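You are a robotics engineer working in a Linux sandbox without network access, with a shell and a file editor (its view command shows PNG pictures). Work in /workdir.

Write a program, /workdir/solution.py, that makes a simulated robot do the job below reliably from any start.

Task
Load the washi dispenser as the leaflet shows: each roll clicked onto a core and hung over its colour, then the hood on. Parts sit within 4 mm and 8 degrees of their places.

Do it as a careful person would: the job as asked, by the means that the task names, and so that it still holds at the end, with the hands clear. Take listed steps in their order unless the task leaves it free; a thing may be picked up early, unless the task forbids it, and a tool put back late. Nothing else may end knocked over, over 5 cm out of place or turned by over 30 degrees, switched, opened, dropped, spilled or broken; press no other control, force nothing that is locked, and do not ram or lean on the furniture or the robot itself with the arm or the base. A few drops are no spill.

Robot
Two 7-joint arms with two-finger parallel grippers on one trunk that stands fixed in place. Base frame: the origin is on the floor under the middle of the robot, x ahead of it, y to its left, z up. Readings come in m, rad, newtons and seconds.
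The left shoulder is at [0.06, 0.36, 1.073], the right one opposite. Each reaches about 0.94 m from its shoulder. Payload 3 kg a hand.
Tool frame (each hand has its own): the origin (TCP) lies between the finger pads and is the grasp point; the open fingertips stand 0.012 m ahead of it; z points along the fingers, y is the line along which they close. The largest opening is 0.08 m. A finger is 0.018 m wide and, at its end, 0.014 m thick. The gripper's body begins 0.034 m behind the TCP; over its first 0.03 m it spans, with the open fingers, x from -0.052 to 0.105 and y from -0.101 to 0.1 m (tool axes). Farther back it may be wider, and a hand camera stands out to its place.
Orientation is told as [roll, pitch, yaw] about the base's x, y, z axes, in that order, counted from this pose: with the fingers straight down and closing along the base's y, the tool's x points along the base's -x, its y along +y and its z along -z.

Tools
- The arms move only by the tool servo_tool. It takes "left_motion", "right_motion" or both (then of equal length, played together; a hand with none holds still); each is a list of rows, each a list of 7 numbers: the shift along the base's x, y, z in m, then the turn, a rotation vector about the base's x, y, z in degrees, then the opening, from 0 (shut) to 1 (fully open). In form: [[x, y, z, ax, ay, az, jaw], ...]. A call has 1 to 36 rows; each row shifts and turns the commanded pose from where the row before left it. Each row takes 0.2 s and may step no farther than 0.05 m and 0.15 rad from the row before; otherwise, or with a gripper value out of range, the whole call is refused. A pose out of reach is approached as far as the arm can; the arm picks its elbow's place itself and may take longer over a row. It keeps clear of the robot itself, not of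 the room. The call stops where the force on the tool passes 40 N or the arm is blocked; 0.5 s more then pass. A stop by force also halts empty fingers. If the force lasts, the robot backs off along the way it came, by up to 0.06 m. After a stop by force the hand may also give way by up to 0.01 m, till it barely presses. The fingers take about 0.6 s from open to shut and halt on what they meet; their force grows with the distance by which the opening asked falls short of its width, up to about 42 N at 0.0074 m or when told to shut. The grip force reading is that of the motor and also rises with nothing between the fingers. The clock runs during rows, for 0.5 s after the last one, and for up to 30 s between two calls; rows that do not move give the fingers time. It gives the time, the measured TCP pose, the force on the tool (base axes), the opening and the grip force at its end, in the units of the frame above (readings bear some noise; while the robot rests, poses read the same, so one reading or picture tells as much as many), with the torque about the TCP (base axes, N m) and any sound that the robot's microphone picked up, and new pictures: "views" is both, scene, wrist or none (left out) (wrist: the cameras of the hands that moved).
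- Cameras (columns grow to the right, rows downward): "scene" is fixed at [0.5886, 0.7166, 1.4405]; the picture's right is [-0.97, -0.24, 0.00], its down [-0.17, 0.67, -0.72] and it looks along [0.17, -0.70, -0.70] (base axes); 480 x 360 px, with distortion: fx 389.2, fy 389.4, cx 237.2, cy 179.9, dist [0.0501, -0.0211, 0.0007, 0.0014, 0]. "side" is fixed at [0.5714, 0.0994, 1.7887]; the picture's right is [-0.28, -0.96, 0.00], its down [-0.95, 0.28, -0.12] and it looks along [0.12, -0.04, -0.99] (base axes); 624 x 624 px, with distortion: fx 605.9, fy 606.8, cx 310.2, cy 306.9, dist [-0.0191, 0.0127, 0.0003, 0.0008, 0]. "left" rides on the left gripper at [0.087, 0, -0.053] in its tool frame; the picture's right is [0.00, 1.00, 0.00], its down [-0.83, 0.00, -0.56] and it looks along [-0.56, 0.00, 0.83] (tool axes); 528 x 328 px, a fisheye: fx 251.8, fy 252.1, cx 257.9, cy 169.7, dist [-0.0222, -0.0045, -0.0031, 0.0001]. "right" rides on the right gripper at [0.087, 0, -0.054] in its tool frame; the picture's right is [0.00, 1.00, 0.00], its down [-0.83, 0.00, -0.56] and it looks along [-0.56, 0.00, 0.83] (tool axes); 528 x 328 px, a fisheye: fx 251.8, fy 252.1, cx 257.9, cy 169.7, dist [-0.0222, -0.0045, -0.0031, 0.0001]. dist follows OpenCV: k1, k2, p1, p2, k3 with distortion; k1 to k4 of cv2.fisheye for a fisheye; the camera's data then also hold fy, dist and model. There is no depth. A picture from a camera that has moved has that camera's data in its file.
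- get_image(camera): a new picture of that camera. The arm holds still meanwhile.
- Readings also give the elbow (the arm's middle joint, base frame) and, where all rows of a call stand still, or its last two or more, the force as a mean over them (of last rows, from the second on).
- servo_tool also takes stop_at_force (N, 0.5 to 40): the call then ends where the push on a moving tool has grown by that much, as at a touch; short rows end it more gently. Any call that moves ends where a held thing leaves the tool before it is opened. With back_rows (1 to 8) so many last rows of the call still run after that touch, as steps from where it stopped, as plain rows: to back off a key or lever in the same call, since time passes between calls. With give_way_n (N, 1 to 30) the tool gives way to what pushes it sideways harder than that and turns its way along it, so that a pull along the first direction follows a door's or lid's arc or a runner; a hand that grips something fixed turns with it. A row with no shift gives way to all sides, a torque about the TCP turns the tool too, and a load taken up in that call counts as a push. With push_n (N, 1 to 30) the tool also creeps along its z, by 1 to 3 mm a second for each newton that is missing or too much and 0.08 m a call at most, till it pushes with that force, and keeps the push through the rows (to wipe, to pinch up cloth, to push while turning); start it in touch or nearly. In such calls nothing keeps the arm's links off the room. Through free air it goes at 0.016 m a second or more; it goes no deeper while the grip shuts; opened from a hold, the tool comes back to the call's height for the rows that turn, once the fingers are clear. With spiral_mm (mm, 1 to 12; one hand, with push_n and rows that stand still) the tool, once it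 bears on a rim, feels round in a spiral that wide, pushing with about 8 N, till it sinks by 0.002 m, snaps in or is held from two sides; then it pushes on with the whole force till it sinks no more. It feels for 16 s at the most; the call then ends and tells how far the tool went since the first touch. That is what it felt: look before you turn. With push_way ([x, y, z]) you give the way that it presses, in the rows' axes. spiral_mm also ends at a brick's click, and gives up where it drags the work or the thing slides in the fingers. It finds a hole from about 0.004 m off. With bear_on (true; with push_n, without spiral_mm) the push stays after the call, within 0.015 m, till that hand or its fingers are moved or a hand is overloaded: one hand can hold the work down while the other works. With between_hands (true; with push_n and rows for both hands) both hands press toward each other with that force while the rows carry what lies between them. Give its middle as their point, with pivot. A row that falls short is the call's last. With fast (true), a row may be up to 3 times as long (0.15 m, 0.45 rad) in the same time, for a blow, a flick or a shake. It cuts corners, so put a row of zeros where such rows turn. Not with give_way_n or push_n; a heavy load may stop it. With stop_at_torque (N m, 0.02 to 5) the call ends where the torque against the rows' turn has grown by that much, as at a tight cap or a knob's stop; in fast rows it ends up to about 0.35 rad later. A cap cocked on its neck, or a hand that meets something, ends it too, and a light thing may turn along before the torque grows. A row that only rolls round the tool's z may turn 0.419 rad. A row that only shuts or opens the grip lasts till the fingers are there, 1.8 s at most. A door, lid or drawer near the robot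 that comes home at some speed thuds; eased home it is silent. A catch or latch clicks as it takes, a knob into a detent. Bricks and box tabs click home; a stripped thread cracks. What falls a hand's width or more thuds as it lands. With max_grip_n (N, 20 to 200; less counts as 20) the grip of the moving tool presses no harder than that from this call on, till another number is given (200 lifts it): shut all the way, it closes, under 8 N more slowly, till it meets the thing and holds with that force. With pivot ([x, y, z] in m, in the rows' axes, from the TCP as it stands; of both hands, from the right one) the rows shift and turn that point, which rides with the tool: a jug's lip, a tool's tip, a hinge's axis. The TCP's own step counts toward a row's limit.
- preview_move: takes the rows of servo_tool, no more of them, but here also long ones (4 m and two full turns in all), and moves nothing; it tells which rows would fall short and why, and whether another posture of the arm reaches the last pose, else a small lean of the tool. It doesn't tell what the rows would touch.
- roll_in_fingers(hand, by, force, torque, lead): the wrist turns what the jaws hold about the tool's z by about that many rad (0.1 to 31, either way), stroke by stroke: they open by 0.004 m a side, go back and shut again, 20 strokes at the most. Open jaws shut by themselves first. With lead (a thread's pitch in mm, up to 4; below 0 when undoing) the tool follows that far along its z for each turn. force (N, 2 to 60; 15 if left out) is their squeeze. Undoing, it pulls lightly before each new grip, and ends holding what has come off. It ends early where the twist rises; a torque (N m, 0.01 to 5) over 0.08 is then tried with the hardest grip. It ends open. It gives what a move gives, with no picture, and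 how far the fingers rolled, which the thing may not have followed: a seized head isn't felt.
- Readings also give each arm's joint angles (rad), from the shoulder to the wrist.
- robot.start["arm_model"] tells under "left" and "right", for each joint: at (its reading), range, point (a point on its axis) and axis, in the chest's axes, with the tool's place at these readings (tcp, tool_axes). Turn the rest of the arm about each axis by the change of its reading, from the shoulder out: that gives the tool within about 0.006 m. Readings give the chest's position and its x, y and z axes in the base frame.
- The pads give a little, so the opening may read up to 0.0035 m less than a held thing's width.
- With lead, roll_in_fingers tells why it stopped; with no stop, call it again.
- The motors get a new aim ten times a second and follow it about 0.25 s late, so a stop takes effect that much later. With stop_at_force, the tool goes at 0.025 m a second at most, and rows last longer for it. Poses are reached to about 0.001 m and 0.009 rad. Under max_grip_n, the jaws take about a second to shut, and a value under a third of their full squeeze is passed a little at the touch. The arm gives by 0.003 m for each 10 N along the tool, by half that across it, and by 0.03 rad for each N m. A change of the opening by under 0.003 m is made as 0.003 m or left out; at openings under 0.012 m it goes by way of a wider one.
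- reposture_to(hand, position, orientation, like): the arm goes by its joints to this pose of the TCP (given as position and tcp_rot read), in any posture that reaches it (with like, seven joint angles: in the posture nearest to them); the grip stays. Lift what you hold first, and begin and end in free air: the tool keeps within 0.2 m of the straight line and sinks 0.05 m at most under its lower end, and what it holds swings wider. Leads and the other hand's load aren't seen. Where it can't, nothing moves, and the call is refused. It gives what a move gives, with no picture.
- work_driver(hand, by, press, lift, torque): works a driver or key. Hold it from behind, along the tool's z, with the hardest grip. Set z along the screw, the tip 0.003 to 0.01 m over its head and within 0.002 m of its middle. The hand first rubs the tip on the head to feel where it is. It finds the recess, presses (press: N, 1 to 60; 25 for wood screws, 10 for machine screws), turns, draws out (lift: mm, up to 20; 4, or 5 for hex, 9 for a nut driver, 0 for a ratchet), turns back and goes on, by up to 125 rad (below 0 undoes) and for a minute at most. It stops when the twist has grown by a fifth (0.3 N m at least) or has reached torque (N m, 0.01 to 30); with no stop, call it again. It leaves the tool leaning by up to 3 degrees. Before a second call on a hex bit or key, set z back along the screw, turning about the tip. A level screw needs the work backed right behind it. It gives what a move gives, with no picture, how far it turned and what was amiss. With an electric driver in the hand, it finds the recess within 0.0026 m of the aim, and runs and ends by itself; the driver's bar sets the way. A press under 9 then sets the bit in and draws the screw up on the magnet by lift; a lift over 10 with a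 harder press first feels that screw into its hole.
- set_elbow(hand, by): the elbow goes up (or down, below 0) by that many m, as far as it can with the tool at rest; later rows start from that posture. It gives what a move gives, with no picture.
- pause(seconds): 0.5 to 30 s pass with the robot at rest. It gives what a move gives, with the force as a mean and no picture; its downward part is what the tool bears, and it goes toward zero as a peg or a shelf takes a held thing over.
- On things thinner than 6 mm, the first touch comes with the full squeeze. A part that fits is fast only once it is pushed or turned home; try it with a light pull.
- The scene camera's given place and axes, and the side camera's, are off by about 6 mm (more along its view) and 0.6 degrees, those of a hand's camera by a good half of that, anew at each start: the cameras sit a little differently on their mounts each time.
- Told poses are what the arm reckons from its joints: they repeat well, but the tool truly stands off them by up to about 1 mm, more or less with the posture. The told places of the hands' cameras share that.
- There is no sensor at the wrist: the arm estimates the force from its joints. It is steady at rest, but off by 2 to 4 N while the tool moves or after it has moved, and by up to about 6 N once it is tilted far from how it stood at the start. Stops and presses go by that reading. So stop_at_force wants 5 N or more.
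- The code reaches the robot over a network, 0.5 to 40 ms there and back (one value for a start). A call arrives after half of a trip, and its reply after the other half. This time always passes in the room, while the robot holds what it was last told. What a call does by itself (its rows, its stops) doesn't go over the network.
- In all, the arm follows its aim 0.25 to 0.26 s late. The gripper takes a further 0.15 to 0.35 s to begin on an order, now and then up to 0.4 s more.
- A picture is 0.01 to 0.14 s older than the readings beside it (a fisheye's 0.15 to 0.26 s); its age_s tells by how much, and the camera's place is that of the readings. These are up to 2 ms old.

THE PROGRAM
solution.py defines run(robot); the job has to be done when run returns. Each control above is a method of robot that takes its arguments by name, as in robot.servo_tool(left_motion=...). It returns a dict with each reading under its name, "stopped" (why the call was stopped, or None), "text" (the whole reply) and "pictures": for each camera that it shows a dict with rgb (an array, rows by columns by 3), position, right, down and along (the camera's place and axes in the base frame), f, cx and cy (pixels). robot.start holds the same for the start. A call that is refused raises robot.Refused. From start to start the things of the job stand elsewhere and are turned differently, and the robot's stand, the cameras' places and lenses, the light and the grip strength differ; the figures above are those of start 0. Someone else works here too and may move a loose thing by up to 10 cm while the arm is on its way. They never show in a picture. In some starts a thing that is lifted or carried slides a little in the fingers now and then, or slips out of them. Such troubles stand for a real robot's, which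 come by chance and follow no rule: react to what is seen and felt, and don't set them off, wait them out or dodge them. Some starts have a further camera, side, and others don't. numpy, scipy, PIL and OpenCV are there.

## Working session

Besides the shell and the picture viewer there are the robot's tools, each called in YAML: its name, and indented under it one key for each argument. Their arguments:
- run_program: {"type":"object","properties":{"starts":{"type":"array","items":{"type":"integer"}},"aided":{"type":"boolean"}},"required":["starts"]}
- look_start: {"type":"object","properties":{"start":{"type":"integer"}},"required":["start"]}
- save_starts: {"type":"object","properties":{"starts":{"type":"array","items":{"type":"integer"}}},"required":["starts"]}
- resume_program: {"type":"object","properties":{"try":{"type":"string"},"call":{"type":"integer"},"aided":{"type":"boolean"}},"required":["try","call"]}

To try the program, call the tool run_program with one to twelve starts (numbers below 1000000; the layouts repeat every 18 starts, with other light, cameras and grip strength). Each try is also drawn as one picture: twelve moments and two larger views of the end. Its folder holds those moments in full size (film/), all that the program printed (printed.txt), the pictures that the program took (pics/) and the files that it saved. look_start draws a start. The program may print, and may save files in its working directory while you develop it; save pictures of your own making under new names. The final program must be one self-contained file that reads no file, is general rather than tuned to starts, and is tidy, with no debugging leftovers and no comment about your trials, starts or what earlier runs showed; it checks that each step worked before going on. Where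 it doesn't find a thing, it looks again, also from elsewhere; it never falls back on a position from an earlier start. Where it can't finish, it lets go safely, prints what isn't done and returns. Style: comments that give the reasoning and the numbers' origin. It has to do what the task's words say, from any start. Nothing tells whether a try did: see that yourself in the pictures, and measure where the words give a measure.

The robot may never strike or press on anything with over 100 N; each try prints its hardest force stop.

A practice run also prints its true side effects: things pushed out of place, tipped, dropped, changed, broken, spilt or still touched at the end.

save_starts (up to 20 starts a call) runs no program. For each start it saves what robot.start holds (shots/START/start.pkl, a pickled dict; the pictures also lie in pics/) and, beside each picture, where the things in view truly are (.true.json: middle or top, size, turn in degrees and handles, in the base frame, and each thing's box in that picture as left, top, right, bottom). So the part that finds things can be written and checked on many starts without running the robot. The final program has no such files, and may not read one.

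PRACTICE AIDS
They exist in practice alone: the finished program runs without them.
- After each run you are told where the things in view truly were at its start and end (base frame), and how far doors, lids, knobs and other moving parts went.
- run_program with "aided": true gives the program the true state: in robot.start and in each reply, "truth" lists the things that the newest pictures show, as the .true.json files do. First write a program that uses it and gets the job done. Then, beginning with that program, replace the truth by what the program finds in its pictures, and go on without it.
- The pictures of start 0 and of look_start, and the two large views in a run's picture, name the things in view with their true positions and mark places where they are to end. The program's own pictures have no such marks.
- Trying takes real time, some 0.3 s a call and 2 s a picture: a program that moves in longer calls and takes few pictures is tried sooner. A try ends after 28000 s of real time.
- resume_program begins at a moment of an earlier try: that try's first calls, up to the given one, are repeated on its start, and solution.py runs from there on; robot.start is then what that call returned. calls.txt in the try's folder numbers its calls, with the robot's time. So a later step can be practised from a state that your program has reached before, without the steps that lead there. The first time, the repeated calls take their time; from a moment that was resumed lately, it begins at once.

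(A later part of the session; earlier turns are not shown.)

```bash
cd /workdir && sed -n 1,420p solution.py
```

```text
"""Loads the washi dispenser: six rolls, each clicked onto a core and hung over its colour, then the hood.

A roll lies flat and has to end upright, but hand and camera only clear the board within about 45 degrees of
straight down. So the quarter turn is made in two halves: the roll is pressed onto a core, taken again with the hand
leaning one way, stood on its rim with the hand leaning the other way, and taken from above to be hung. Every step
starts from what the hand cameras show of the roll, so one that was moved or has slipped is taken up where it is.

Poses are 4 x 4 matrices in the base frame; lengths are in metres, angles in degrees unless they are joint angles.
"""
from dataclasses import dataclass, replace

import cv2
import numpy as np
from scipy.spatial.transform import Rotation

# ---------------------------------------------------------------------------------------------------------------------
# Sizes of the parts, measured in close pictures of them. Where the parts are is found anew in every run.
# ---------------------------------------------------------------------------------------------------------------------
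MM = 0.001
COLOURS = ("red", "orange", "yellow", "green", "blue", "purple")    # the leaflet's order, and that of the bays

BOARD_HALF = (155 * MM, 360 * MM)       # half its depth and half its length
BOARD_THICK = 9 * MM

# Roll and core share one frame: the origin in the roll's middle, z along the axle, away from the core's flange.
ROLL_R, ROLL_HALF = 22.15 * MM, 7.6 * MM
CARD_R = 16.7 * MM                      # of the white card ring inside the tape
FLANGE_R, FLANGE_Z = 17.55 * MM, -9.15 * MM
HUB_R, HUB_TOP = 14.7 * MM, 8 * MM
PIN_R, PIN_Z = 2.9 * MM, 14.2 * MM      # the axle pins end this far from the middle
POST_R, POST_TOP = 12 * MM, 32 * MM     # above the board
SEAT_Z = 41 * MM                        # middle of a core on its post, above the board

# Dispenser frame: the origin under its middle, y along it toward the red end, the colour patches on the -x side.
PLATE = (37 * MM, 106.5 * MM, 7 * MM)   # half width, half length, height of the top
PLINTH = (28.65 * MM, 98.5 * MM, 12 * MM)
UPRIGHT = (12 * MM, 5.5 * MM, 47 * MM)
BAY_PITCH = 31.2 * MM
BAY_Y = (2.5 - np.arange(6)) * BAY_PITCH
AXLE_Z = 37.4 * MM
PATCH_X, PATCH_HALF = -17.7 * MM, 9 * MM

# Hood frame: the origin in the knob's head, y along the hood.
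HOOD_HALF, HOOD_WALL = np.array([32.8, 102.1]) * MM, 2 * MM
HOOD_FOOT, HOOD_ROOF = -72.5 * MM, -12.8 * MM
KNOB_R, KNOB_Z, STEM_R = 9.65 * MM, (-5 * MM, 6.5 * MM), 5.8 * MM


class Unfinished(Exception):
    """The job cannot be carried on."""


# ---------------------------------------------------------------------------------------------------------------------
# Poses and shapes
# ---------------------------------------------------------------------------------------------------------------------
X, Y, Z = np.eye(3)
DOWN = np.diag([-1.0, 1.0, -1.0, 1.0])      # the tool at zero roll, pitch and yaw


def shift(position):
    pose = np.eye(4)
    pose[:3, 3] = position
    return pose


def spin(axis, degrees):
    pose = np.eye(4)
    pose[:3, :3] = cv2.Rodrigues(np.asarray(axis, float) * np.radians(degrees))[0]
    return pose


def raised(pose, height):
    """One pose or many, moved straight up."""
    pose = np.array(pose)
    pose[..., 2, 3] += height
    return pose


def apply(pose, points):
    """Points (n x 3) of the frame `pose` in the outer frame; with many poses, for each of them."""
    return points @ np.swapaxes(pose[..., :3, :3], -1, -2) + pose[..., None, :3, 3]


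def upright(position, azimuth=0.0, tilt=0.0):
    """A frame whose z leans by `tilt` toward `azimuth`; its y stays level."""
    return shift(position) @ spin(Z, azimuth) @ spin(Y, tilt)


def around(position, axis):
    """The frame of a round thing from its middle and its axis."""
    return upright(position, np.degrees(np.arctan2(axis[1], axis[0])), angle(axis, Z))


def aligned(frame, position, axis):
    """The frame moved to the position and tipped, by the least turn, so that its z is the axis."""
    frame = spin(unit(np.cross(frame[:3, 2], axis)), angle(frame[:3, 2], axis)) @ frame
    frame[:3, 3] = position
    return frame


def unit(vectors):
    return vectors / (np.linalg.norm(vectors, axis=-1, keepdims=True) + 1e-12)


def angle(a, b):
    return np.degrees(np.arctan2(np.linalg.norm(np.cross(a, b), axis=-1), np.sum(a * b, axis=-1)))


def distance(a, b):
    return np.linalg.norm(a[..., :3, 3] - b[..., :3, 3], axis=-1)


def rotation_between(a, b):
    """The rotation vector (rad, outer axes) that turns pose a into pose b."""
    turn = b[..., :3, :3] @ np.swapaxes(a[..., :3, :3], -1, -2)
    return Rotation.from_matrix(turn.reshape(-1, 3, 3)).as_rotvec().reshape(turn.shape[:-1])


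def turn_between(a, b):
    return np.degrees(np.linalg.norm(rotation_between(a, b), axis=-1))


def blend(a, b, shares):
    """The poses at these shares of the straight way from a to b."""
    shares = np.asarray(shares, float)[:, None]
    poses = np.tile(a, (len(shares), 1, 1))
    poses[:, :3, 3] += shares * (b[:3, 3] - a[:3, 3])
    poses[:, :3, :3] = Rotation.from_rotvec(shares * rotation_between(a, b)).as_matrix() @ a[:3, :3]
    return poses


def grid(*axes):
    """All combinations of the values, one a row."""
    return np.stack(np.meshgrid(*axes, indexing="ij"), axis=-1).reshape(-1, len(axes))


def span(half, step):
    """Values about `step` apart from -half to half, 0 among them."""
    return np.linspace(-half, half, 2 * round(half / step) + 1)


def box(half, *heights):
    """The corners of a rectangle about the z axis, at each of the heights."""
    return grid((-half[0], half[0]), (-half[1], half[1]), heights)


def drum(radius, *heights, count=48):
    """Points on a circle about the z axis, at each of the heights."""
    turn, z = grid(np.arange(count) * 2 * np.pi / count, heights).T
    return np.stack([radius * np.cos(turn), radius * np.sin(turn), z], axis=1)


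def block(frame, half_x, half_y, top, radius=0.0):
    """An upright obstacle with rounded corners under the frame, `top` higher than its origin."""
    yaw = np.arctan2(-frame[0, 1], frame[1, 1])
    return frame[0, 3], frame[1, 3], yaw, half_x, half_y, radius, frame[2, 3] + top


def clearance(points, blocks):
    """The least gap between sets of points (... x n x 3) and the blocks."""
    least = np.full(points.shape[:-2], np.inf)
    for x, y, yaw, half_x, half_y, radius, top in blocks:
        dx, dy, c, s = points[..., 0] - x, points[..., 1] - y, np.cos(yaw), np.sin(yaw)
        u, v = np.abs(dx * c + dy * s) - half_x + radius, np.abs(dy * c - dx * s) - half_y + radius
        beside = np.hypot(np.maximum(u, 0), np.maximum(v, 0)) + np.minimum(np.maximum(u, v), 0) - radius
        least = np.minimum(least, np.maximum(beside, points[..., 2] - top).min(axis=-1))
    return least


# ---------------------------------------------------------------------------------------------------------------------
# The arms
# ---------------------------------------------------------------------------------------------------------------------
FULL_OPENING = 80 * MM
ROW_STEP, ROW_TURN, ROWS_A_CALL = 45 * MM, 0.14, 36     # a little inside servo_tool's limits for a row


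class Chain:
    """The kinematics of one arm, from robot.start["arm_model"]. All methods take many postures or poses at once."""

    def __init__(self, start, side):
        model = start["arm_model"][side]
        chest = shift(start["chest position"])
        chest[:3, :3] = np.transpose(start["chest axes"])
        self.rest = np.array(model["at"])
        self.low, self.high = np.transpose(model["range"])
        self.points = apply(chest, np.array(model["point"]))
        axes = np.array(model["axis"]) @ chest[:3, :3].T
        self.axes = axes / np.linalg.norm(axes, axis=1, keepdims=True)
        self.skews = np.cross(np.eye(3)[None], self.axes[:, None])
        tool = shift(model["tcp"])
        tool[:3, :3] = Rotation.from_matrix(np.transpose(model["tool_axes"])).as_matrix()
        self.tool = chest @ tool

    def forward(self, q):
        """The tool's pose, and the point and axis of every joint."""
        frame = np.tile(np.eye(4), (len(q), 1, 1))
        joint = frame.copy()
        points, axes = np.empty((2, len(q), 7, 3))
        for i, (point, skew) in enumerate(zip(self.points, self.skews)):
            points[:, i] = frame[:, :3, :3] @ point + frame[:, :3, 3]
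            axes[:, i] = frame[:, :3, :3] @ self.axes[i]
            change = (q[:, i] - self.rest[i])[:, None, None]
            joint[:, :3, :3] = np.eye(3) + np.sin(change) * skew + (1 - np.cos(change)) * (skew @ skew)
            joint[:, :3, 3] = point - joint[:, :3, :3] @ point
            frame = frame @ joint
        return frame @ self.tool, points, axes

    def step(self, q, goals, wish=0.0):
        """One least-squares step toward the goals; `wish` is followed as far as it leaves the tool at rest."""
        tool, points, axes = self.forward(q)
        error = np.hstack([goals[:, :3, 3] - tool[:, :3, 3], rotation_between(tool, goals)])
        columns = np.concatenate([np.cross(axes, tool[:, None, :3, 3] - points), axes], axis=2)
        jacobian = np.swapaxes(columns, 1, 2)
        wish = np.broadcast_to(wish, q.shape)
        rest = error[..., None] - jacobian @ wish[..., None]
        change = wish + (columns @ np.linalg.solve(jacobian @ columns + 2e-4 * np.eye(6), rest))[..., 0]
        return q + change * np.minimum(1, 0.4 / (np.abs(change).max(axis=1, keepdims=True) + 1e-9))

    def margin(self, q, goals):
        """How far (rad) the nearest joint is from its limit; -1 where the posture misses its goal."""
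        tool = self.forward(q)[0]
        reached = (distance(tool, goals) < 1.5 * MM) & (np.linalg.norm(rotation_between(tool, goals), axis=1) < 0.01)
        room = np.minimum(q - self.low, self.high - q)
        room[:, 3] = np.minimum(room[:, 3], q[:, 3] - 0.55)     # the elbow is straight at 0.47 rad
        return np.where(reached, room.min(axis=1), -1.0)

    def solve(self, goals):
        """A comfortable posture for each goal, and its margin: the elbow up and all joints away from their limits."""
        q = np.tile(self.rest, (len(goals), 1))
        middle, half = (self.low + self.high) / 2, (self.high - self.low) / 2
        for count in range(24):
            # The last joint turns about the tool's z, so it is set outright; this picks its turn within the range.
            tool, _, axes = self.forward(q)
            x_now, x_goal = tool[:, :3, 0], goals[:, :3, 0]
            twist = np.arctan2(np.sum(np.cross(x_now, x_goal) * axes[:, 6], axis=1), np.sum(x_now * x_goal, axis=1))
            q[:, 6] = (q[:, 6] + twist - middle[6] + np.pi) % (2 * np.pi) + middle[6] - np.pi
            wish = -0.6 * ((q - middle) / half) ** 7
            wish[:, 2] -= 0.3 * q[:, 2]
            q = np.clip(self.step(q, goals, wish if count < 20 else 0.0), self.low, self.high)
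        return q, self.margin(q, goals)

    def follow(self, q, path):
        """The postures along a path of poses, and the least margin. The servo, too, takes the least joint motion."""
        postures = []
        for goal in path:
            q = self.step(self.step(q[None], goal[None]), goal[None])[0]
            postures.append(q)
        postures = np.array(postures)
        return postures, self.margin(postures, path).min()

    def moved(self, q, goal):
        """The posture that q becomes when the tool goes straight to the goal."""
        return self.follow(q, way(self.forward(q[None])[0][0], [goal]))[0][-1]

    def spheres(self, q):
        """Middles (postures x 11 x 3) and radii of balls that cover the arm from the upper arm to the hand."""
        tool, points, _ = self.forward(q)
        shoulder, elbow, wrist = points[:, 1], points[:, 3], points[:, 5]
        along = [(shoulder + elbow) / 2] + [elbow + share * (wrist - elbow) for share in (0, 0.25, 0.5, 0.75, 1)]
        hand = apply(tool, np.array([[0, 0, -200], [0, 0, -110], [0, 65, -65], [0, -65, -65], [70, 0, -65]]) * MM)
        middles = np.concatenate([np.stack(along, axis=1), hand], axis=1)
        return middles, np.array([90, 100, 85, 80, 85, 90, 65, 55, 55, 55, 50]) * MM


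def way(start, stops, step=ROW_STEP):
    """Poses one row apart that go through the stops in straight lines, easing in and out of each."""
    poses = []
    for stop in stops:
        size = max(distance(start, stop) / step, np.linalg.norm(rotation_between(start, stop)) / ROW_TURN)
        if size > 1e-4:
            time = np.linspace(0, 1, int(np.ceil(1.5 * size)) + 1)[1:]      # the easing peaks at 1.5 times the mean
            poses.extend(blend(start, stop, time * time * (3 - 2 * time)))
        start = stop
    return np.array(poses or [start])


class Arm:
    """One arm. Rows count from the commanded pose, which no reading tells, so `aim` keeps track of it."""

    def __init__(self, robot, side):
        self.robot, self.side = robot, side
        self.chain = Chain(robot.start, side)
        self.read(robot.start)
        self.aim = self.pose
        self.opening = min(self.width, FULL_OPENING)
        self.mount = None       # the hand camera's pose in the tool frame ...
        self.gains = np.ones(3, np.float32)     # ... and its white balance

    def read(self, reply):
        self.pose = shift(reply[self.side + "_position"])
        self.pose[:3, :3] = Rotation.from_euler("xyz", reply[self.side + "_tcp_rot"]).as_matrix() @ DOWN[:3, :3]
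        self.q = np.array(reply[self.side + "_joint angles"])
        self.width = reply[self.side + "_grip_width"]
        self.stopped = reply["stopped"]
        self.text = reply["text"]

    def play(self, poses, **options):
        """Runs the poses as rows. Returns False if a call was stopped."""
        for first in range(0, len(poses), ROWS_A_CALL):
            part = poses[first:first + ROWS_A_CALL]
            before = np.concatenate([self.aim[None], part[:-1]])
            rows = np.column_stack([part[:, :3, 3] - before[:, :3, 3], np.degrees(rotation_between(before, part)),
                                    np.full(len(part), self.opening / FULL_OPENING)])
            self.read(self.robot.servo_tool(**{self.side + "_motion": rows.tolist()}, **options))
            self.aim = self.pose if self.stopped else part[-1]      # a stop draws the command back to the tool
            if self.stopped:
                return False
        return True

    def move(self, *stops, step=ROW_STEP):
        """Goes through free air and comes to rest. Returns whether it arrived."""
        for _ in range(2):
            poses = way(self.aim, stops, step)
            if not self.play(np.concatenate([poses, poses[-1:], poses[-1:]])):      # two still rows to settle
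                return False
            if distance(self.pose, self.aim) < 2.5 * MM and np.linalg.norm(rotation_between(self.pose, self.aim)) < 0.02:
                # The tool rests within 1 mm of the command, by chance on either side: a share of the gap is real.
                self.aim = blend(self.aim, self.pose, [0.3])[0]
                return True
            self.aim, stops = self.pose, stops[-1:]
        return False

    def feel(self, goal, force):
        """Goes slowly toward the goal until the push has grown by `force`. Returns whether it met something."""
        return not self.play(way(self.aim, [goal]), stop_at_force=force)

    def seek_hole(self):
        """From resting on a rim, feels round for the hole and pushes home."""
        self.play(np.array([self.aim] * 2), push_n=25, push_way=[0, 0, -1], spiral_mm=4)
        self.aim = self.pose

    def jaws(self, opening):
        self.opening = opening
        self.play(self.aim[None])

    def reposture(self, goal, like):
        """Goes by the joints, into the posture nearest to `like`. Returns whether it arrived."""
        orientation = Rotation.from_matrix(goal[:3, :3] @ DOWN[:3, :3]).as_euler("xyz")
        try:
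            self.read(self.robot.reposture_to(hand=self.side, position=goal[:3, 3].tolist(),
                                              orientation=orientation.tolist(), like=like.tolist()))
        except self.robot.Refused:
            return False
        self.aim = self.pose
        return not self.stopped


# ---------------------------------------------------------------------------------------------------------------------
# Pictures: what colour a pixel is, where an outline runs, and the pose that puts the outline there
# ---------------------------------------------------------------------------------------------------------------------
# log(R/G) and log(B/G) of the materials under white light, read from pictures of them. The hood's knob is "yellow".
CHROMA = {"white": (0, 0), "board": (-0.125, -0.06), "wood": (0.16, -0.345),
          "red": (0.68, -0.085), "orange": (0.42, -0.32), "yellow": (0.17, -0.68),
          "green": (-0.155, -0.29), "blue": (-0.305, 0.18), "purple": (0.245, 0.28)}
WIDE, NARROW = (6, 4, 3, 2, 1.5), (3, 2, 1.5)       # how many pixels off an edge is sought, round by round


class View:
    """One picture of a hand camera."""

    def __init__(self, arm, picture):
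        self.arm, self.tool, self.width, self.lens = arm, arm.pose, arm.width, picture
        self.rgb = cv2.GaussianBlur(picture["rgb"].astype(np.float32), (0, 0), 0.6)
        # The lens lights a circle of 1.05 rad about its axis; within it, the fingers hide what lies behind them.
        self.clear = np.zeros(self.rgb.shape[:2], np.float32)
        cv2.circle(self.clear, (round(picture["cx"]), round(picture["cy"])), round(0.99 * picture["f"]), 1, -1)
        self.clear[:2] = self.clear[-18:] = 0
        for side in (-1, 1):
            pad = grid((-10, 10), (-1, 18), (13.5, -14))
            link = grid((-14, 14), (14, 38), (-8, -36))
            for finger in (pad, link):
                self.cover(apply(self.tool, (finger * MM + arm.width / 2 * Y) * (1, side, 1)))
        self.balance()

    def cover(self, points):
        """Marks what these points surround as hidden."""
        cv2.fillConvexPoly(self.clear, cv2.convexHull(self.project(points).round().astype(np.int32)), 0)

    def balance(self):
        """Takes the camera's colour cast out. `shares` then tells how well each pixel fits each material."""
        log = np.log(self.rgb * self.arm.gains + 4)
        chroma = log[..., ::2] - log[..., 1:2]
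        fits = []
        for own in np.float32(list(CHROMA.values())):
            # Glare pales a colour and shade deepens it, by about a third; its hue stays.
            depth = np.clip(chroma @ own / (own @ own + 1e-9), 0.72, 1.8)
            fits.append(np.exp(-np.sum((chroma - depth[..., None] * own) ** 2, axis=-1) / (2 * 0.06 ** 2)))
        self.shares = dict(zip(CHROMA, fits / (np.sum(fits, axis=0) + 0.01)))
        # A clear wall has no colour, but dims what is behind it by a tenth or so: only steps in this layer mean anything.
        self.shares["glass"] = -6 * log.mean(axis=-1)

    @property
    def camera(self):
        return self.tool @ self.arm.mount

    def project(self, points, camera=None):
        """The pixels of points, by OpenCV's fisheye model."""
        camera = self.camera if camera is None else camera
        local = (points - camera[:3, 3]) @ camera[:3, :3]
        off_axis = np.hypot(local[..., 0], local[..., 1]) + 1e-12
        theta = np.minimum(np.arctan2(off_axis, local[..., 2]), 1.5)
        scale = theta * np.polyval([*self.lens["dist"][::-1], 1], theta ** 2) / off_axis
        return local[..., :2] * scale[..., None] * (self.lens["f"], self.lens["fy"]) + (self.lens["cx"], self.lens["cy"])

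    @staticmethod
    def read(layer, pixels):
        """The values of a picture-sized layer at the pixels (at least two axes of them); 0 outside."""
        where = pixels.reshape(len(pixels), -1, 2).astype(np.float32)
        return cv2.remap(layer, where, None, cv2.INTER_LINEAR).reshape(pixels.shape[:-1] + layer.shape[2:])

    def shows(self, points, blocks=()):
        """Which of the points are in the picture and behind neither the hand nor any of the blocks."""
        shown = self.read(self.clear, self.project(points)[None])[0] > 0.99
        if blocks:
            sight = unit(self.camera[:3, 3] - points)[:, None] * np.arange(2, 90, 4)[:, None] * MM
            shown &= clearance(points[:, None] + sight, blocks) > 0
        return shown

    def scale(self, point):
        """The length that one pixel spans at the point."""
```

```bash
cd /workdir && sed -n 421,860p solution.py
```

```text
        return np.linalg.norm(point - self.camera[:3, 3]) / self.lens["f"]


@dataclass
class Part:
    """A convex part of a thing. The parts of one thing are stacked along its z."""
    corners: np.ndarray
    material: str
    side: int = 1               # 1: the material lies inside the outline, -1: outside
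    skirt: float = 0.0          # a side wall this high lies under it, whose foot could be taken for the outline


def along_ring(ring, spacing):
    """Evenly spaced points on a closed line, and the way along it at each."""
    steps = np.roll(ring, -1, axis=0) - ring
    ends = np.cumsum(np.linalg.norm(steps, axis=1))
    count = int(np.clip(ends[-1] / spacing, 8, 200))
    at = (np.arange(count) + 0.5) * ends[-1] / count
    index = np.searchsorted(ends, at)
    along = unit(steps[index])
    return ring[index] + steps[index] - along * (ends[index] - at)[:, None], along


def outlines(parts, view, pose, spacing):
    """The stretches of outline where the camera should see a material end, `spacing` pixels from point to point.

    Yields the material, the points, the way along the outline and the way toward the material, in the base frame.
    """
    eye = (view.camera[:3, 3] - pose[:3, 3]) @ pose[:3, :3]
    # Of stacked parts, one can only hide those that lie farther along z from the eye.
    parts = sorted(parts, key=lambda part: max(part.corners[:, 2].min() - eye[2], eye[2] - part.corners[:, 2].max()))
    rings, walls = [], []
    for part in parts:
        rays = part.corners - eye
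        local = rays @ around(eye, unit(rays).mean(axis=0))[:3, :3]
        ring = cv2.convexHull(np.float32(1e3 * local[:, :2] / local[:, 2:]), returnPoints=False).ravel()
        rings.append(part.corners[ring])
        walls.append(unit(np.cross(rays[ring], np.roll(rays[ring], -1, axis=0))))
    pixel = view.scale(pose[:3, 3])
    for rank, part in enumerate(parts):
        points, along = along_ring(rings[rank], spacing * pixel)
        inward = part.side * unit(np.cross(points - eye, along))
        stretches = {}
        open_ = part.skirt * inward[:, 2] < 0.6 * pixel
        for other_rank, other in enumerate(parts):
            # Outlines less than two pixels apart blur into one, so neither of them is used.
            inside = (unit(points - eye) @ walls[other_rank].T).min(axis=1) * view.lens["f"]
            if other.material == "glass":
                open_ &= (inside > 2) | (other_rank >= rank)        # it hides nothing
            elif other is not part:
                if other_rank > rank and other.material != part.material:
                    stretches[other.material] = stretches.get(other.material, False) | open_ & (inside > 2)
                open_ &= inside < -2
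        stretches[None] = open_
        for behind, chosen in stretches.items():
            # Shade greys the white parts, so a colour next to them tells their outline better.
            material, side = (behind, -1) if behind and part.material == "white" else (part.material, 1)
            if chosen.any():
                yield material, apply(pose, points[chosen]), along[chosen] @ pose[:3, :3].T, side * inward[chosen] @ pose[:3, :3].T


def scan(parts, views, poses, shifts, gap, count=1):
    """Tries each pose at each shift. Returns the `count` poses, each at its best shift, that explain most outline.

    The two sides of an outline are read `gap` away from it, so that is how finely the tries have to be spaced.
    """
    scores = np.zeros((len(poses), len(shifts)))
    for score, pose in zip(scores, poses):
        for view in views:
            for material, points, _, inward in outlines(parts, view, pose, 9):
                inner, outer = (view.project(points + side * gap * inward + shifts[:, None]) for side in (1, -1))
                contrast = view.read(view.shares[material], inner) - view.read(view.shares[material], outer)
                score += np.sum((np.clip(contrast, -1, 1) - 0.1) * view.read(view.clear, outer), axis=1)
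    return [shift(shifts[scores[best].argmax()]) @ poses[best] for best in np.argsort(-scores.max(axis=1))[:count]]


@dataclass
class Edges:
    """Where one view shows the outline of a thing: each point of the thing lies on a line normal . pixel = level."""
    view: View
    points: np.ndarray      # in the thing's frame
    normals: np.ndarray
    levels: np.ndarray
    shown: int              # how many points of the outline were in sight, found or not ...
    total: int              # ... and how many it has

    def misses(self, pose, camera=None):
        return np.sum(self.view.project(apply(pose, self.points), camera) * self.normals, axis=1) - self.levels


def find_edges(parts, view, pose, reach, blocks):
    """Looks across the outline, `reach` pixels either way, for the sharpest change of colour where the material ends."""
    across = np.arange(-reach - 2, reach + 2.1, 0.5)
    found, shown, total = [np.empty((0, 6))], 0, 0
    for material, points, along, inward in outlines(parts, view, pose, 3.5):
        total += len(points)
        usable = view.shows(points, blocks)
        points, along, inward = points[usable], along[usable], inward[usable]
        if not len(points):
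            continue
        shown += len(points)
        pixels = view.project(points)
        tangents = unit(view.project(points + 1e-4 * along) - pixels)
        normals = tangents[:, ::-1] * (1, -1)
        normals *= np.sign(np.sum(normals * (view.project(points + 1e-4 * inward) - pixels), axis=1))[:, None]
        strip = (pixels[:, None, None] + normals[:, None, None] * across[:, None, None]
                 + tangents[:, None, None] * np.array([[-1.2], [0], [1.2]]))
        colour, share = (view.read(layer, strip).mean(axis=2) for layer in (view.rgb, view.shares[material]))
        change = np.linalg.norm(colour[:, 4:-2] - colour[:, 2:-4], axis=-1)     # one sample more than `ends` each way
        ends = np.clip(share[:, 8:] - share[:, :-8], 0, 0.6)
        peaks = (change[:, 1:-1] >= change[:, :-2]) & (change[:, 1:-1] > change[:, 2:])
        rating = peaks * (ends > 0.2) * ends * change[:, 1:-1] * np.exp(-0.5 * (across[4:-4] / reach) ** 2)
        rows = np.flatnonzero(rating.max(axis=1) > 0)
        best = rating[rows].argmax(axis=1)
        before, peak, after = (change[rows, best + step] for step in range(3))
        offset = across[best + 4] + 0.25 * (before - after) / (before - 2 * peak + after)   # the top of a parabola
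        found.append(np.column_stack([(points[rows] - pose[:3, 3]) @ pose[:3, :3], normals[rows],
                                      np.sum(pixels[rows] * normals[rows], axis=1) + offset]))
    found = np.vstack(found)
    return Edges(view, found[:, :3], found[:, 3:5], found[:, 5], shown, total)


def nudge(change):
    """A small motion: a shift in m and a rotation vector in degrees."""
    pose = shift(change[:3])
    pose[:3, :3] = cv2.Rodrigues(np.radians(change[3:]))[0]
    return pose


def settle(misses, values, tolerance):
    """Gauss-Newton steps toward values that make the misses (pixels) small. Each value is in units of its own prior
    spread about 0; a miss counts less and less past `tolerance`, as it is then likely another thing's edge."""
    for _ in range(3):
        now = misses(values)
        slopes = np.array([misses(values + step) - now for step in 1e-3 * np.eye(len(values))]) / 1e-3
        weighted = slopes / (tolerance ** 2 + now ** 2 + now ** 4 / (4 * tolerance ** 2))
        values = values - np.linalg.solve(weighted @ slopes.T + np.eye(len(values)), weighted @ now + values)
    return values


@dataclass
class Sighting:
    pose: np.ndarray
    agreement: float        # the share of the outline in sight that was found where the pose has it
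    sight: float            # the share of the outline that was in sight
    evidence: float         # points found, less half of those missed


def fit(parts, views, guess, spread, blocks=(), reaches=WIDE):
    """Refines a pose. `spread` says how far it may be off along (mm) and about (degrees) each of its own axes."""
    spread = np.multiply(spread, (MM, MM, MM, 1, 1, 1))
    values = np.zeros(6)

    def misses(trial):
        return np.concatenate([[], *(each.misses(guess @ nudge(trial * spread)) for each in edges)])

    for reach in reaches:
        edges = [find_edges(parts, view, guess @ nudge(values * spread), reach, blocks) for view in views]
        values = settle(misses, values, 0.4 * reach)
    shown = sum(each.shown for each in edges)
    hits = np.sum(np.abs(misses(values)) < 1.2)
    return Sighting(guess @ nudge(values * spread), hits / max(shown, 1), shown / max(sum(each.total for each in edges), 1),
                    hits - (shown - hits) / 2)


def best_fit(parts, views, guesses, spread, blocks=(), reaches=WIDE):
    return max((fit(parts, views, guess, spread, blocks, reaches) for guess in guesses), key=lambda found: found.evidence)


# ---------------------------------------------------------------------------------------------------------------------
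# The things: how each looks, what room it takes and how it is held
# ---------------------------------------------------------------------------------------------------------------------
BOARD_PARTS = [Part(box(BOARD_HALF, 0, -BOARD_THICK), "wood", side=-1)]
FLANGE = Part(drum(FLANGE_R, FLANGE_Z, -ROLL_HALF), "white")
CORE_PARTS = [FLANGE, Part(drum(HUB_R, -ROLL_HALF, HUB_TOP), "white")]
KNOB_PARTS = [Part(drum(KNOB_R, *KNOB_Z), "yellow"), Part(drum(STEM_R, HOOD_ROOF, KNOB_Z[0]), "yellow")]


class Thing:
    """Something loose. While it is missing, `pose` is None and `last` tells where to begin looking.

    A search begins with patches of `material` about `radius` in size at each of the `heights` over the floor, the
    likeliest first. `spread` is how far a guess may be off (see fit), `sure` the agreement that settles the matter.
    """
    pose = last = None
    placed = False

    def lose(self, pose=None):
        self.last, self.pose, self.placed = (self.pose if pose is None else pose)[:3, 3], None, False

    def measure(self, views, blocks):
        """The best sighting within 16 mm of where the thing should be."""
        shifted = scan(self.parts(), views, [self.pose], grid(span(0.016, 0.002), span(0.016, 0.002), (0,)), 2 * MM)
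        return best_fit(self.parts(), views, [self.pose, *shifted], self.spread, blocks)


class Dispenser(Thing):
    name = "dispenser"
    material, radius, heights = "wood", PLATE[1], (PLATE[2],)
    spread, sure = (3, 3, 0.3, 0, 0, 2), 0.5

    @staticmethod
    def parts():
        patches = [Part(box((PATCH_HALF, PATCH_HALF), PLINTH[2]) + (PATCH_X, y, 0), colour)
                   for colour, y in zip(COLOURS, BAY_Y)]
        return [Part(box(PLATE, PLATE[2]), "wood", skirt=PLATE[2]), *patches]

    def guesses(self, views, point, thorough):
        poses = [upright(point - PLATE[2] * Z, yaw) for yaw in range(0, 360, 4)]
        return scan(self.parts(), views, poses, grid(span(0.03, 0.005), span(0.04, 0.005), (0,)), 5 * MM)

    @staticmethod
    def uprights(pose):
        return block(pose, UPRIGHT[0], 3 * BAY_PITCH + UPRIGHT[1], UPRIGHT[2])

    def blocks(self):
        return [block(self.pose, *PLATE[:2], PLINTH[2]), self.uprights(self.pose)]


class Roll(Thing):
    # It may lie, stand, sit on a post, or have fallen on the bays or on the hood.
    radius, heights = 27 * MM, np.array([9, 22, 41, 58, 72]) * MM
    spread, sure = (4, 4, 4, 8, 8, 0), 0.65
    symmetry, turn_cost = 10, 0         # any of the hand's turns will do
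    hover = 48 * MM         # held this far over its place, it hides neither a core nor a bay

    def __init__(self, colour):
        self.material, self.name = colour, colour + " roll"
        self.cored = False

    def parts(self, width=np.inf):
        tape = drum(ROLL_R, -ROLL_HALF, ROLL_HALF)
        cards = [drum(CARD_R, side * (ROLL_HALF + 0.01 * MM)) for side in (1, -1)]
        if self.cored:
            pins = [drum(PIN_R, HUB_TOP, PIN_Z), drum(PIN_R, -PIN_Z, FLANGE_Z)]
            return [Part(tape, self.material), FLANGE, *(Part(corners, "white") for corners in [cards[0], *pins])]
        # Without a core the roll goes oval in a grip of that width, along y. The pads make it read 1.5 mm short.
        oval = (1, min(1, (width + 1.5 * MM) / (2 * ROLL_R)), 1)
        return [Part(tape * oval, self.material), *(Part(corners * oval, "white") for corners in cards)]

    def guesses(self, views, point, thorough):
        tilts = range(0, 181 if self.cored else 91, 18) if thorough or self.cored else (0, 15)
        poses = [upright(point, azimuth, tilt) for tilt in tilts
                 for azimuth in np.linspace(0, 360, 1 + round(15 * np.sin(np.radians(tilt))), endpoint=False)]
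        shifts = grid(span(0.015, 0.003), span(0.015, 0.003), span(0.006, 0.006))
        return scan(self.parts(), views, poses, shifts, 2.5 * MM, count=3)

    def measure(self, views, blocks):
        found = super().measure(views, blocks)
        # Which side the flange is on is known from the post, until the roll has once gone missing. Edge-on it doesn't show.
        facing = max(abs(unit(view.camera[:3, 3] - found.pose[:3, 3]) @ found.pose[:3, 2]) for view in views)
        if self.cored and self.last is not None and facing > 0.3:
            flipped = fit(self.parts(), views, found.pose @ spin(X, 180), self.spread, blocks)
            if flipped.evidence > 1.1 * abs(found.evidence):
                return flipped
        return found

    def in_hand(self, view, held):
        """The pads centre a roll and square it up; it can only slide and turn in their plane."""
        parts = self.parts(view.width)
        guess = view.tool @ shift(held[:3, 3] * (1, 0, 1)) @ spin(Y, np.degrees(np.arctan2(held[0, 2], held[2, 2])))
        shifts = grid(span(0.014, 0.002), (0,), span(0.014, 0.002)) @ view.tool[:3, :3].T
        others = scan(parts, [view], [guess @ spin(Y, turn) for turn in span(24, 4)], shifts, 1.5 * MM, count=4)
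        found = best_fit(parts, [view], [guess, *others], self.spread)
        view.cover(apply(found.pose, parts[0].corners))
        return found

    def outline(self):
        pins = [(0, 0, -PIN_Z), (0, 0, PIN_Z)] if self.cored else np.empty((0, 3))
        return np.vstack([drum(ROLL_R, -ROLL_HALF, ROLL_HALF, count=12), pins])

    def blocks(self):
        frame = around(self.pose[:3, 3], self.pose[:3, 2])
        cos, sin = abs(frame[2, 2]), abs(frame[2, 0])
        half_x = ROLL_R * cos + (ROLL_HALF + MM) * sin
        top = (self.outline() @ frame[2, :3]).max()
        return [block(frame, half_x, ROLL_R, top, min(half_x, ROLL_R) * cos)]

    @staticmethod
    def over_ground(scene, frames, points):
        """How high the points are over what the fingertips must not touch, and which way is up."""
        on_plinth = clearance(points[..., None, :] * (1, 1, 0), scene.dispenser.blocks()[:1]) < 4 * MM
        return points[..., 2] - scene.floor_height(points, margin=4 * MM) - on_plinth * (PLINTH[2] + MM), Z

    @staticmethod
    def nearest_like(target, pose):
        """Of the poses that come to the same as the target, the one least turned from `pose`."""
        return aligned(pose, target[:3, 3], target[:3, 2])


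class Hood(Thing):
    name = "hood"
    material, radius, heights = "yellow", 13 * MM, np.array([73, 90, 110, 130, 55, 35]) * MM     # of its knob
    spread, sure = (3, 3, 3, 2, 4, 2), 0.5
    symmetry, turn_cost = 180, 2        # with the jaws along its length, the camera sees both its ends
    hover = 65 * MM         # its rim is then 12 mm over the hung rolls

    @staticmethod
    def parts(width=None):
        # The eye looks through two walls, but through only one where it sees out of the open bottom.
        rim = HOOD_FOOT + 1.2 * MM      # where the rounded edge shows
        return [Part(box(HOOD_HALF, rim, HOOD_ROOF), "glass"), Part(box(HOOD_HALF - HOOD_WALL, rim), "glass", side=-1),
                *KNOB_PARTS]

    @staticmethod
    def knob(views, point):
        pose, = scan(KNOB_PARTS, views, [shift(point)], grid(*[span(0.012, 0.002)] * 3), 2 * MM)
        return fit(KNOB_PARTS, views, pose, (3, 3, 3, 0, 0, 0))

    def guesses(self, views, point, thorough):
        knob = self.knob(views, point)
        if knob.agreement < 0.3:
            return []
        # It stands, at most with one side off the board; only after a fall can it lean on something or lie.
        guesses = self.turned(views[:2], knob.pose, grid(range(-90, 90, 2), (0,), span(8, 2)), 2.5 * MM)
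        if thorough:
            guesses += self.turned(views[:2], knob.pose, grid(range(-90, 90, 6), span(24, 12), span(90, 10)), 6 * MM)
        # Of the true knob's outline 0.7 or more is found; the yellow roll or a picture of a knob matches half at most.
        knobs = [fit(KNOB_PARTS, views, guess, (3, 3, 3, 0, 0, 0)) for guess in guesses]
        return [knob.pose for knob in knobs if knob.agreement > 0.55]

    def turned(self, views, pose, turns, gap):
        """Of these turns (about z, x and y) of the pose, the three that fit the walls best."""
        poses = [pose @ spin(Z, yaw) @ spin(X, nod) @ spin(Y, tilt) for yaw, nod, tilt in turns]
        return scan(self.parts()[:2], views, poses, np.zeros((1, 3)), gap, count=3)

    def measure(self, views, blocks):
        """The faint edge of a clear wall is easily taken for the board's, so the knob alone gives the place."""
        knob = self.knob(views, self.pose[:3, 3])
        if knob.agreement < 0.3:
            return knob
        guess = shift(knob.pose[:3, 3] - self.pose[:3, 3]) @ self.pose
        others = self.turned(views, guess, grid(span(10, 1), (0,), span(10, 2)), 2 * MM)
        return best_fit(self.parts(), views, [guess, *others], (0.15, 0.15, 0.15, *self.spread[3:]), blocks)

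    def in_hand(self, view, held):
        """What lies behind the clear walls has stronger edges than they have, so only three motions are looked for:
        the knob sliding down between the pads or rolling between them, and the hood swinging about them."""
        guess, = scan(KNOB_PARTS, [view], [view.tool @ held], grid((0,), (0,), np.arange(-12, 3) * MM), 1.5 * MM)
        guess = fit(KNOB_PARTS, [view], guess, (0.4, 0.4, 2, 0, 0, 0), reaches=NARROW).pose
        turns = [guess @ spin(held[1, :3], swing) @ spin(Z, yaw) for swing, yaw in grid(span(4, 0.5), span(6, 0.75))]
        others = scan(self.parts(), [view], turns, np.zeros((1, 3)), MM, count=4)
        return best_fit(self.parts(), [view], [guess, *others], (0.6, 0.6, 0.6, 0.4, 0.6, 0.4), reaches=NARROW)

    @staticmethod
    def outline():
        return grid(span(HOOD_HALF[0], 0.03), span(HOOD_HALF[1], 0.017), (HOOD_FOOT,))

    def blocks(self):
        frame = upright(self.pose[:3, 3], np.degrees(np.arctan2(-self.pose[0, 1], self.pose[1, 1])))
        corners = apply(np.linalg.inv(frame) @ self.pose, box(HOOD_HALF, HOOD_FOOT, HOOD_ROOF))
        low, high = corners.min(axis=0), corners.max(axis=0)
        return [block(frame @ shift((low + high) / 2), *(high - low) / 2),
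                block(self.pose, KNOB_R, KNOB_R, KNOB_Z[1], KNOB_R)]

    @staticmethod
    def over_ground(scene, frames, points):
        """Here it is the roof that lies under the fingertips."""
        return apply(np.linalg.inv(frames), points)[..., 2] - HOOD_ROOF, frames[..., :3, 2]

    @staticmethod
    def nearest_like(target, pose):
        return min((target, target @ spin(Z, 180)), key=lambda each: turn_between(each, pose))


class Scene:
    """Where the program believes things to be."""

    def __init__(self):
        self.board = None       # the middle of its top, y toward the cores
        self.posts = []         # the frame that a core has on each post
        self.cores = []         # the frames of the cores that are still free
        self.dispenser, self.rolls, self.hood = Dispenser(), [Roll(colour) for colour in COLOURS], Hood()
        self.things = [self.dispenser, *self.rolls, self.hood]

    def missing(self):
        return [thing for thing in self.things if thing.pose is None]

    def place(self, thing):
        """Where a roll or the hood is to end. The leaflet shows every flange toward the red end."""
        if thing is self.hood:
            return self.dispenser.pose @ shift((0, 0, PLATE[2] - HOOD_FOOT))
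        return self.dispenser.pose @ upright((0, BAY_Y[self.rolls.index(thing)], AXLE_Z), -90, 90)

    def hangs(self, roll):
        """Whether the roll is in its bay, with 1 mm and 2 degrees less than the task allows for what is mismeasured."""
        bay = self.place(roll)
        return distance(roll.pose, bay) < 3 * MM and abs(roll.pose[:3, 2] @ bay[:3, 2]) > np.cos(np.radians(6))

    def update(self, thing, pose):
        thing.pose = pose
        if thing is self.dispenser:
            for carried in self.things:
                if carried.placed:
                    carried.pose = self.place(carried)

    def floor_height(self, points, margin=0.0):
        """The height of the board or the table under the points."""
        local = (points - self.board[:3, 3]) @ self.board[:3, :2]
        return self.board[2, 3] - BOARD_THICK * np.any(np.abs(local) > np.add(BOARD_HALF, margin), axis=-1)

    def floor(self):
        return [block(self.board, *BOARD_HALF, 0), block(self.board, 2, 2, -BOARD_THICK)]

    def room(self):
        """Fences: the table ends at a wall 0.24 m right of the board, and the leaflet leans back behind the board."""
        fences = [block(self.board @ shift((0, -BOARD_HALF[1] - 0.235 - 1, 0)), 2, 1, 2)]
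        for top in np.arange(1, 5) * 0.065:     # four steps up the leaflet, which goes back by half its height
            fences.append(block(self.board @ shift((BOARD_HALF[0] + 0.07 + top / 2 + 0.5, 0, 0)), 0.5, 0.35, top))
        return fences

    def standing(self, *without):
        """What is known to stand on board and table."""
        blocks = [block(post, POST_R, POST_R, POST_TOP - SEAT_Z, POST_R) for post in self.posts]
        for core in self.cores:
            blocks += [block(core, FLANGE_R, FLANGE_R, HUB_TOP, FLANGE_R), block(core, 7 * MM, 7 * MM, PIN_Z)]
        for thing in self.things:
            if thing.pose is not None and thing not in without:
                blocks += thing.blocks()
        return blocks

    def blocks(self, *without):
        """What the hands must clear. While a thing is missing it may stand anywhere, as tall as the hood when on."""
        return [block(self.board, 1, 1, KNOB_Z[1] - HOOD_FOOT + PLATE[2])] if self.missing() else self.standing(*without)

    def screens(self, thing):
        """What may hide the thing from the cameras."""
        if thing is self.hood:
            return []       # it is taller than all else, and a wall hidden here and there does no harm
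        if thing is self.dispenser and thing.pose is not None:
            return self.standing(thing, self.hood) + [thing.uprights(thing.pose)]
        return self.standing(thing, self.hood)

    def free_spots(self, thing, near, room):
        """(cost, position) of spots on the board with that much room around them; the nearer, the cheaper."""
        spots = apply(self.board, grid(span(0.12, 0.02), span(0.32, 0.02), (0,)))
        gap = clearance(spots[:, None], self.blocks(thing))
        cost = np.linalg.norm(spots[:, :2] - near[:2], axis=1) / 0.1 + shortfall(gap, room + 25 * MM, room)
        return [(each, spot) for each, spot in zip(cost, spots) if np.isfinite(each)]
```

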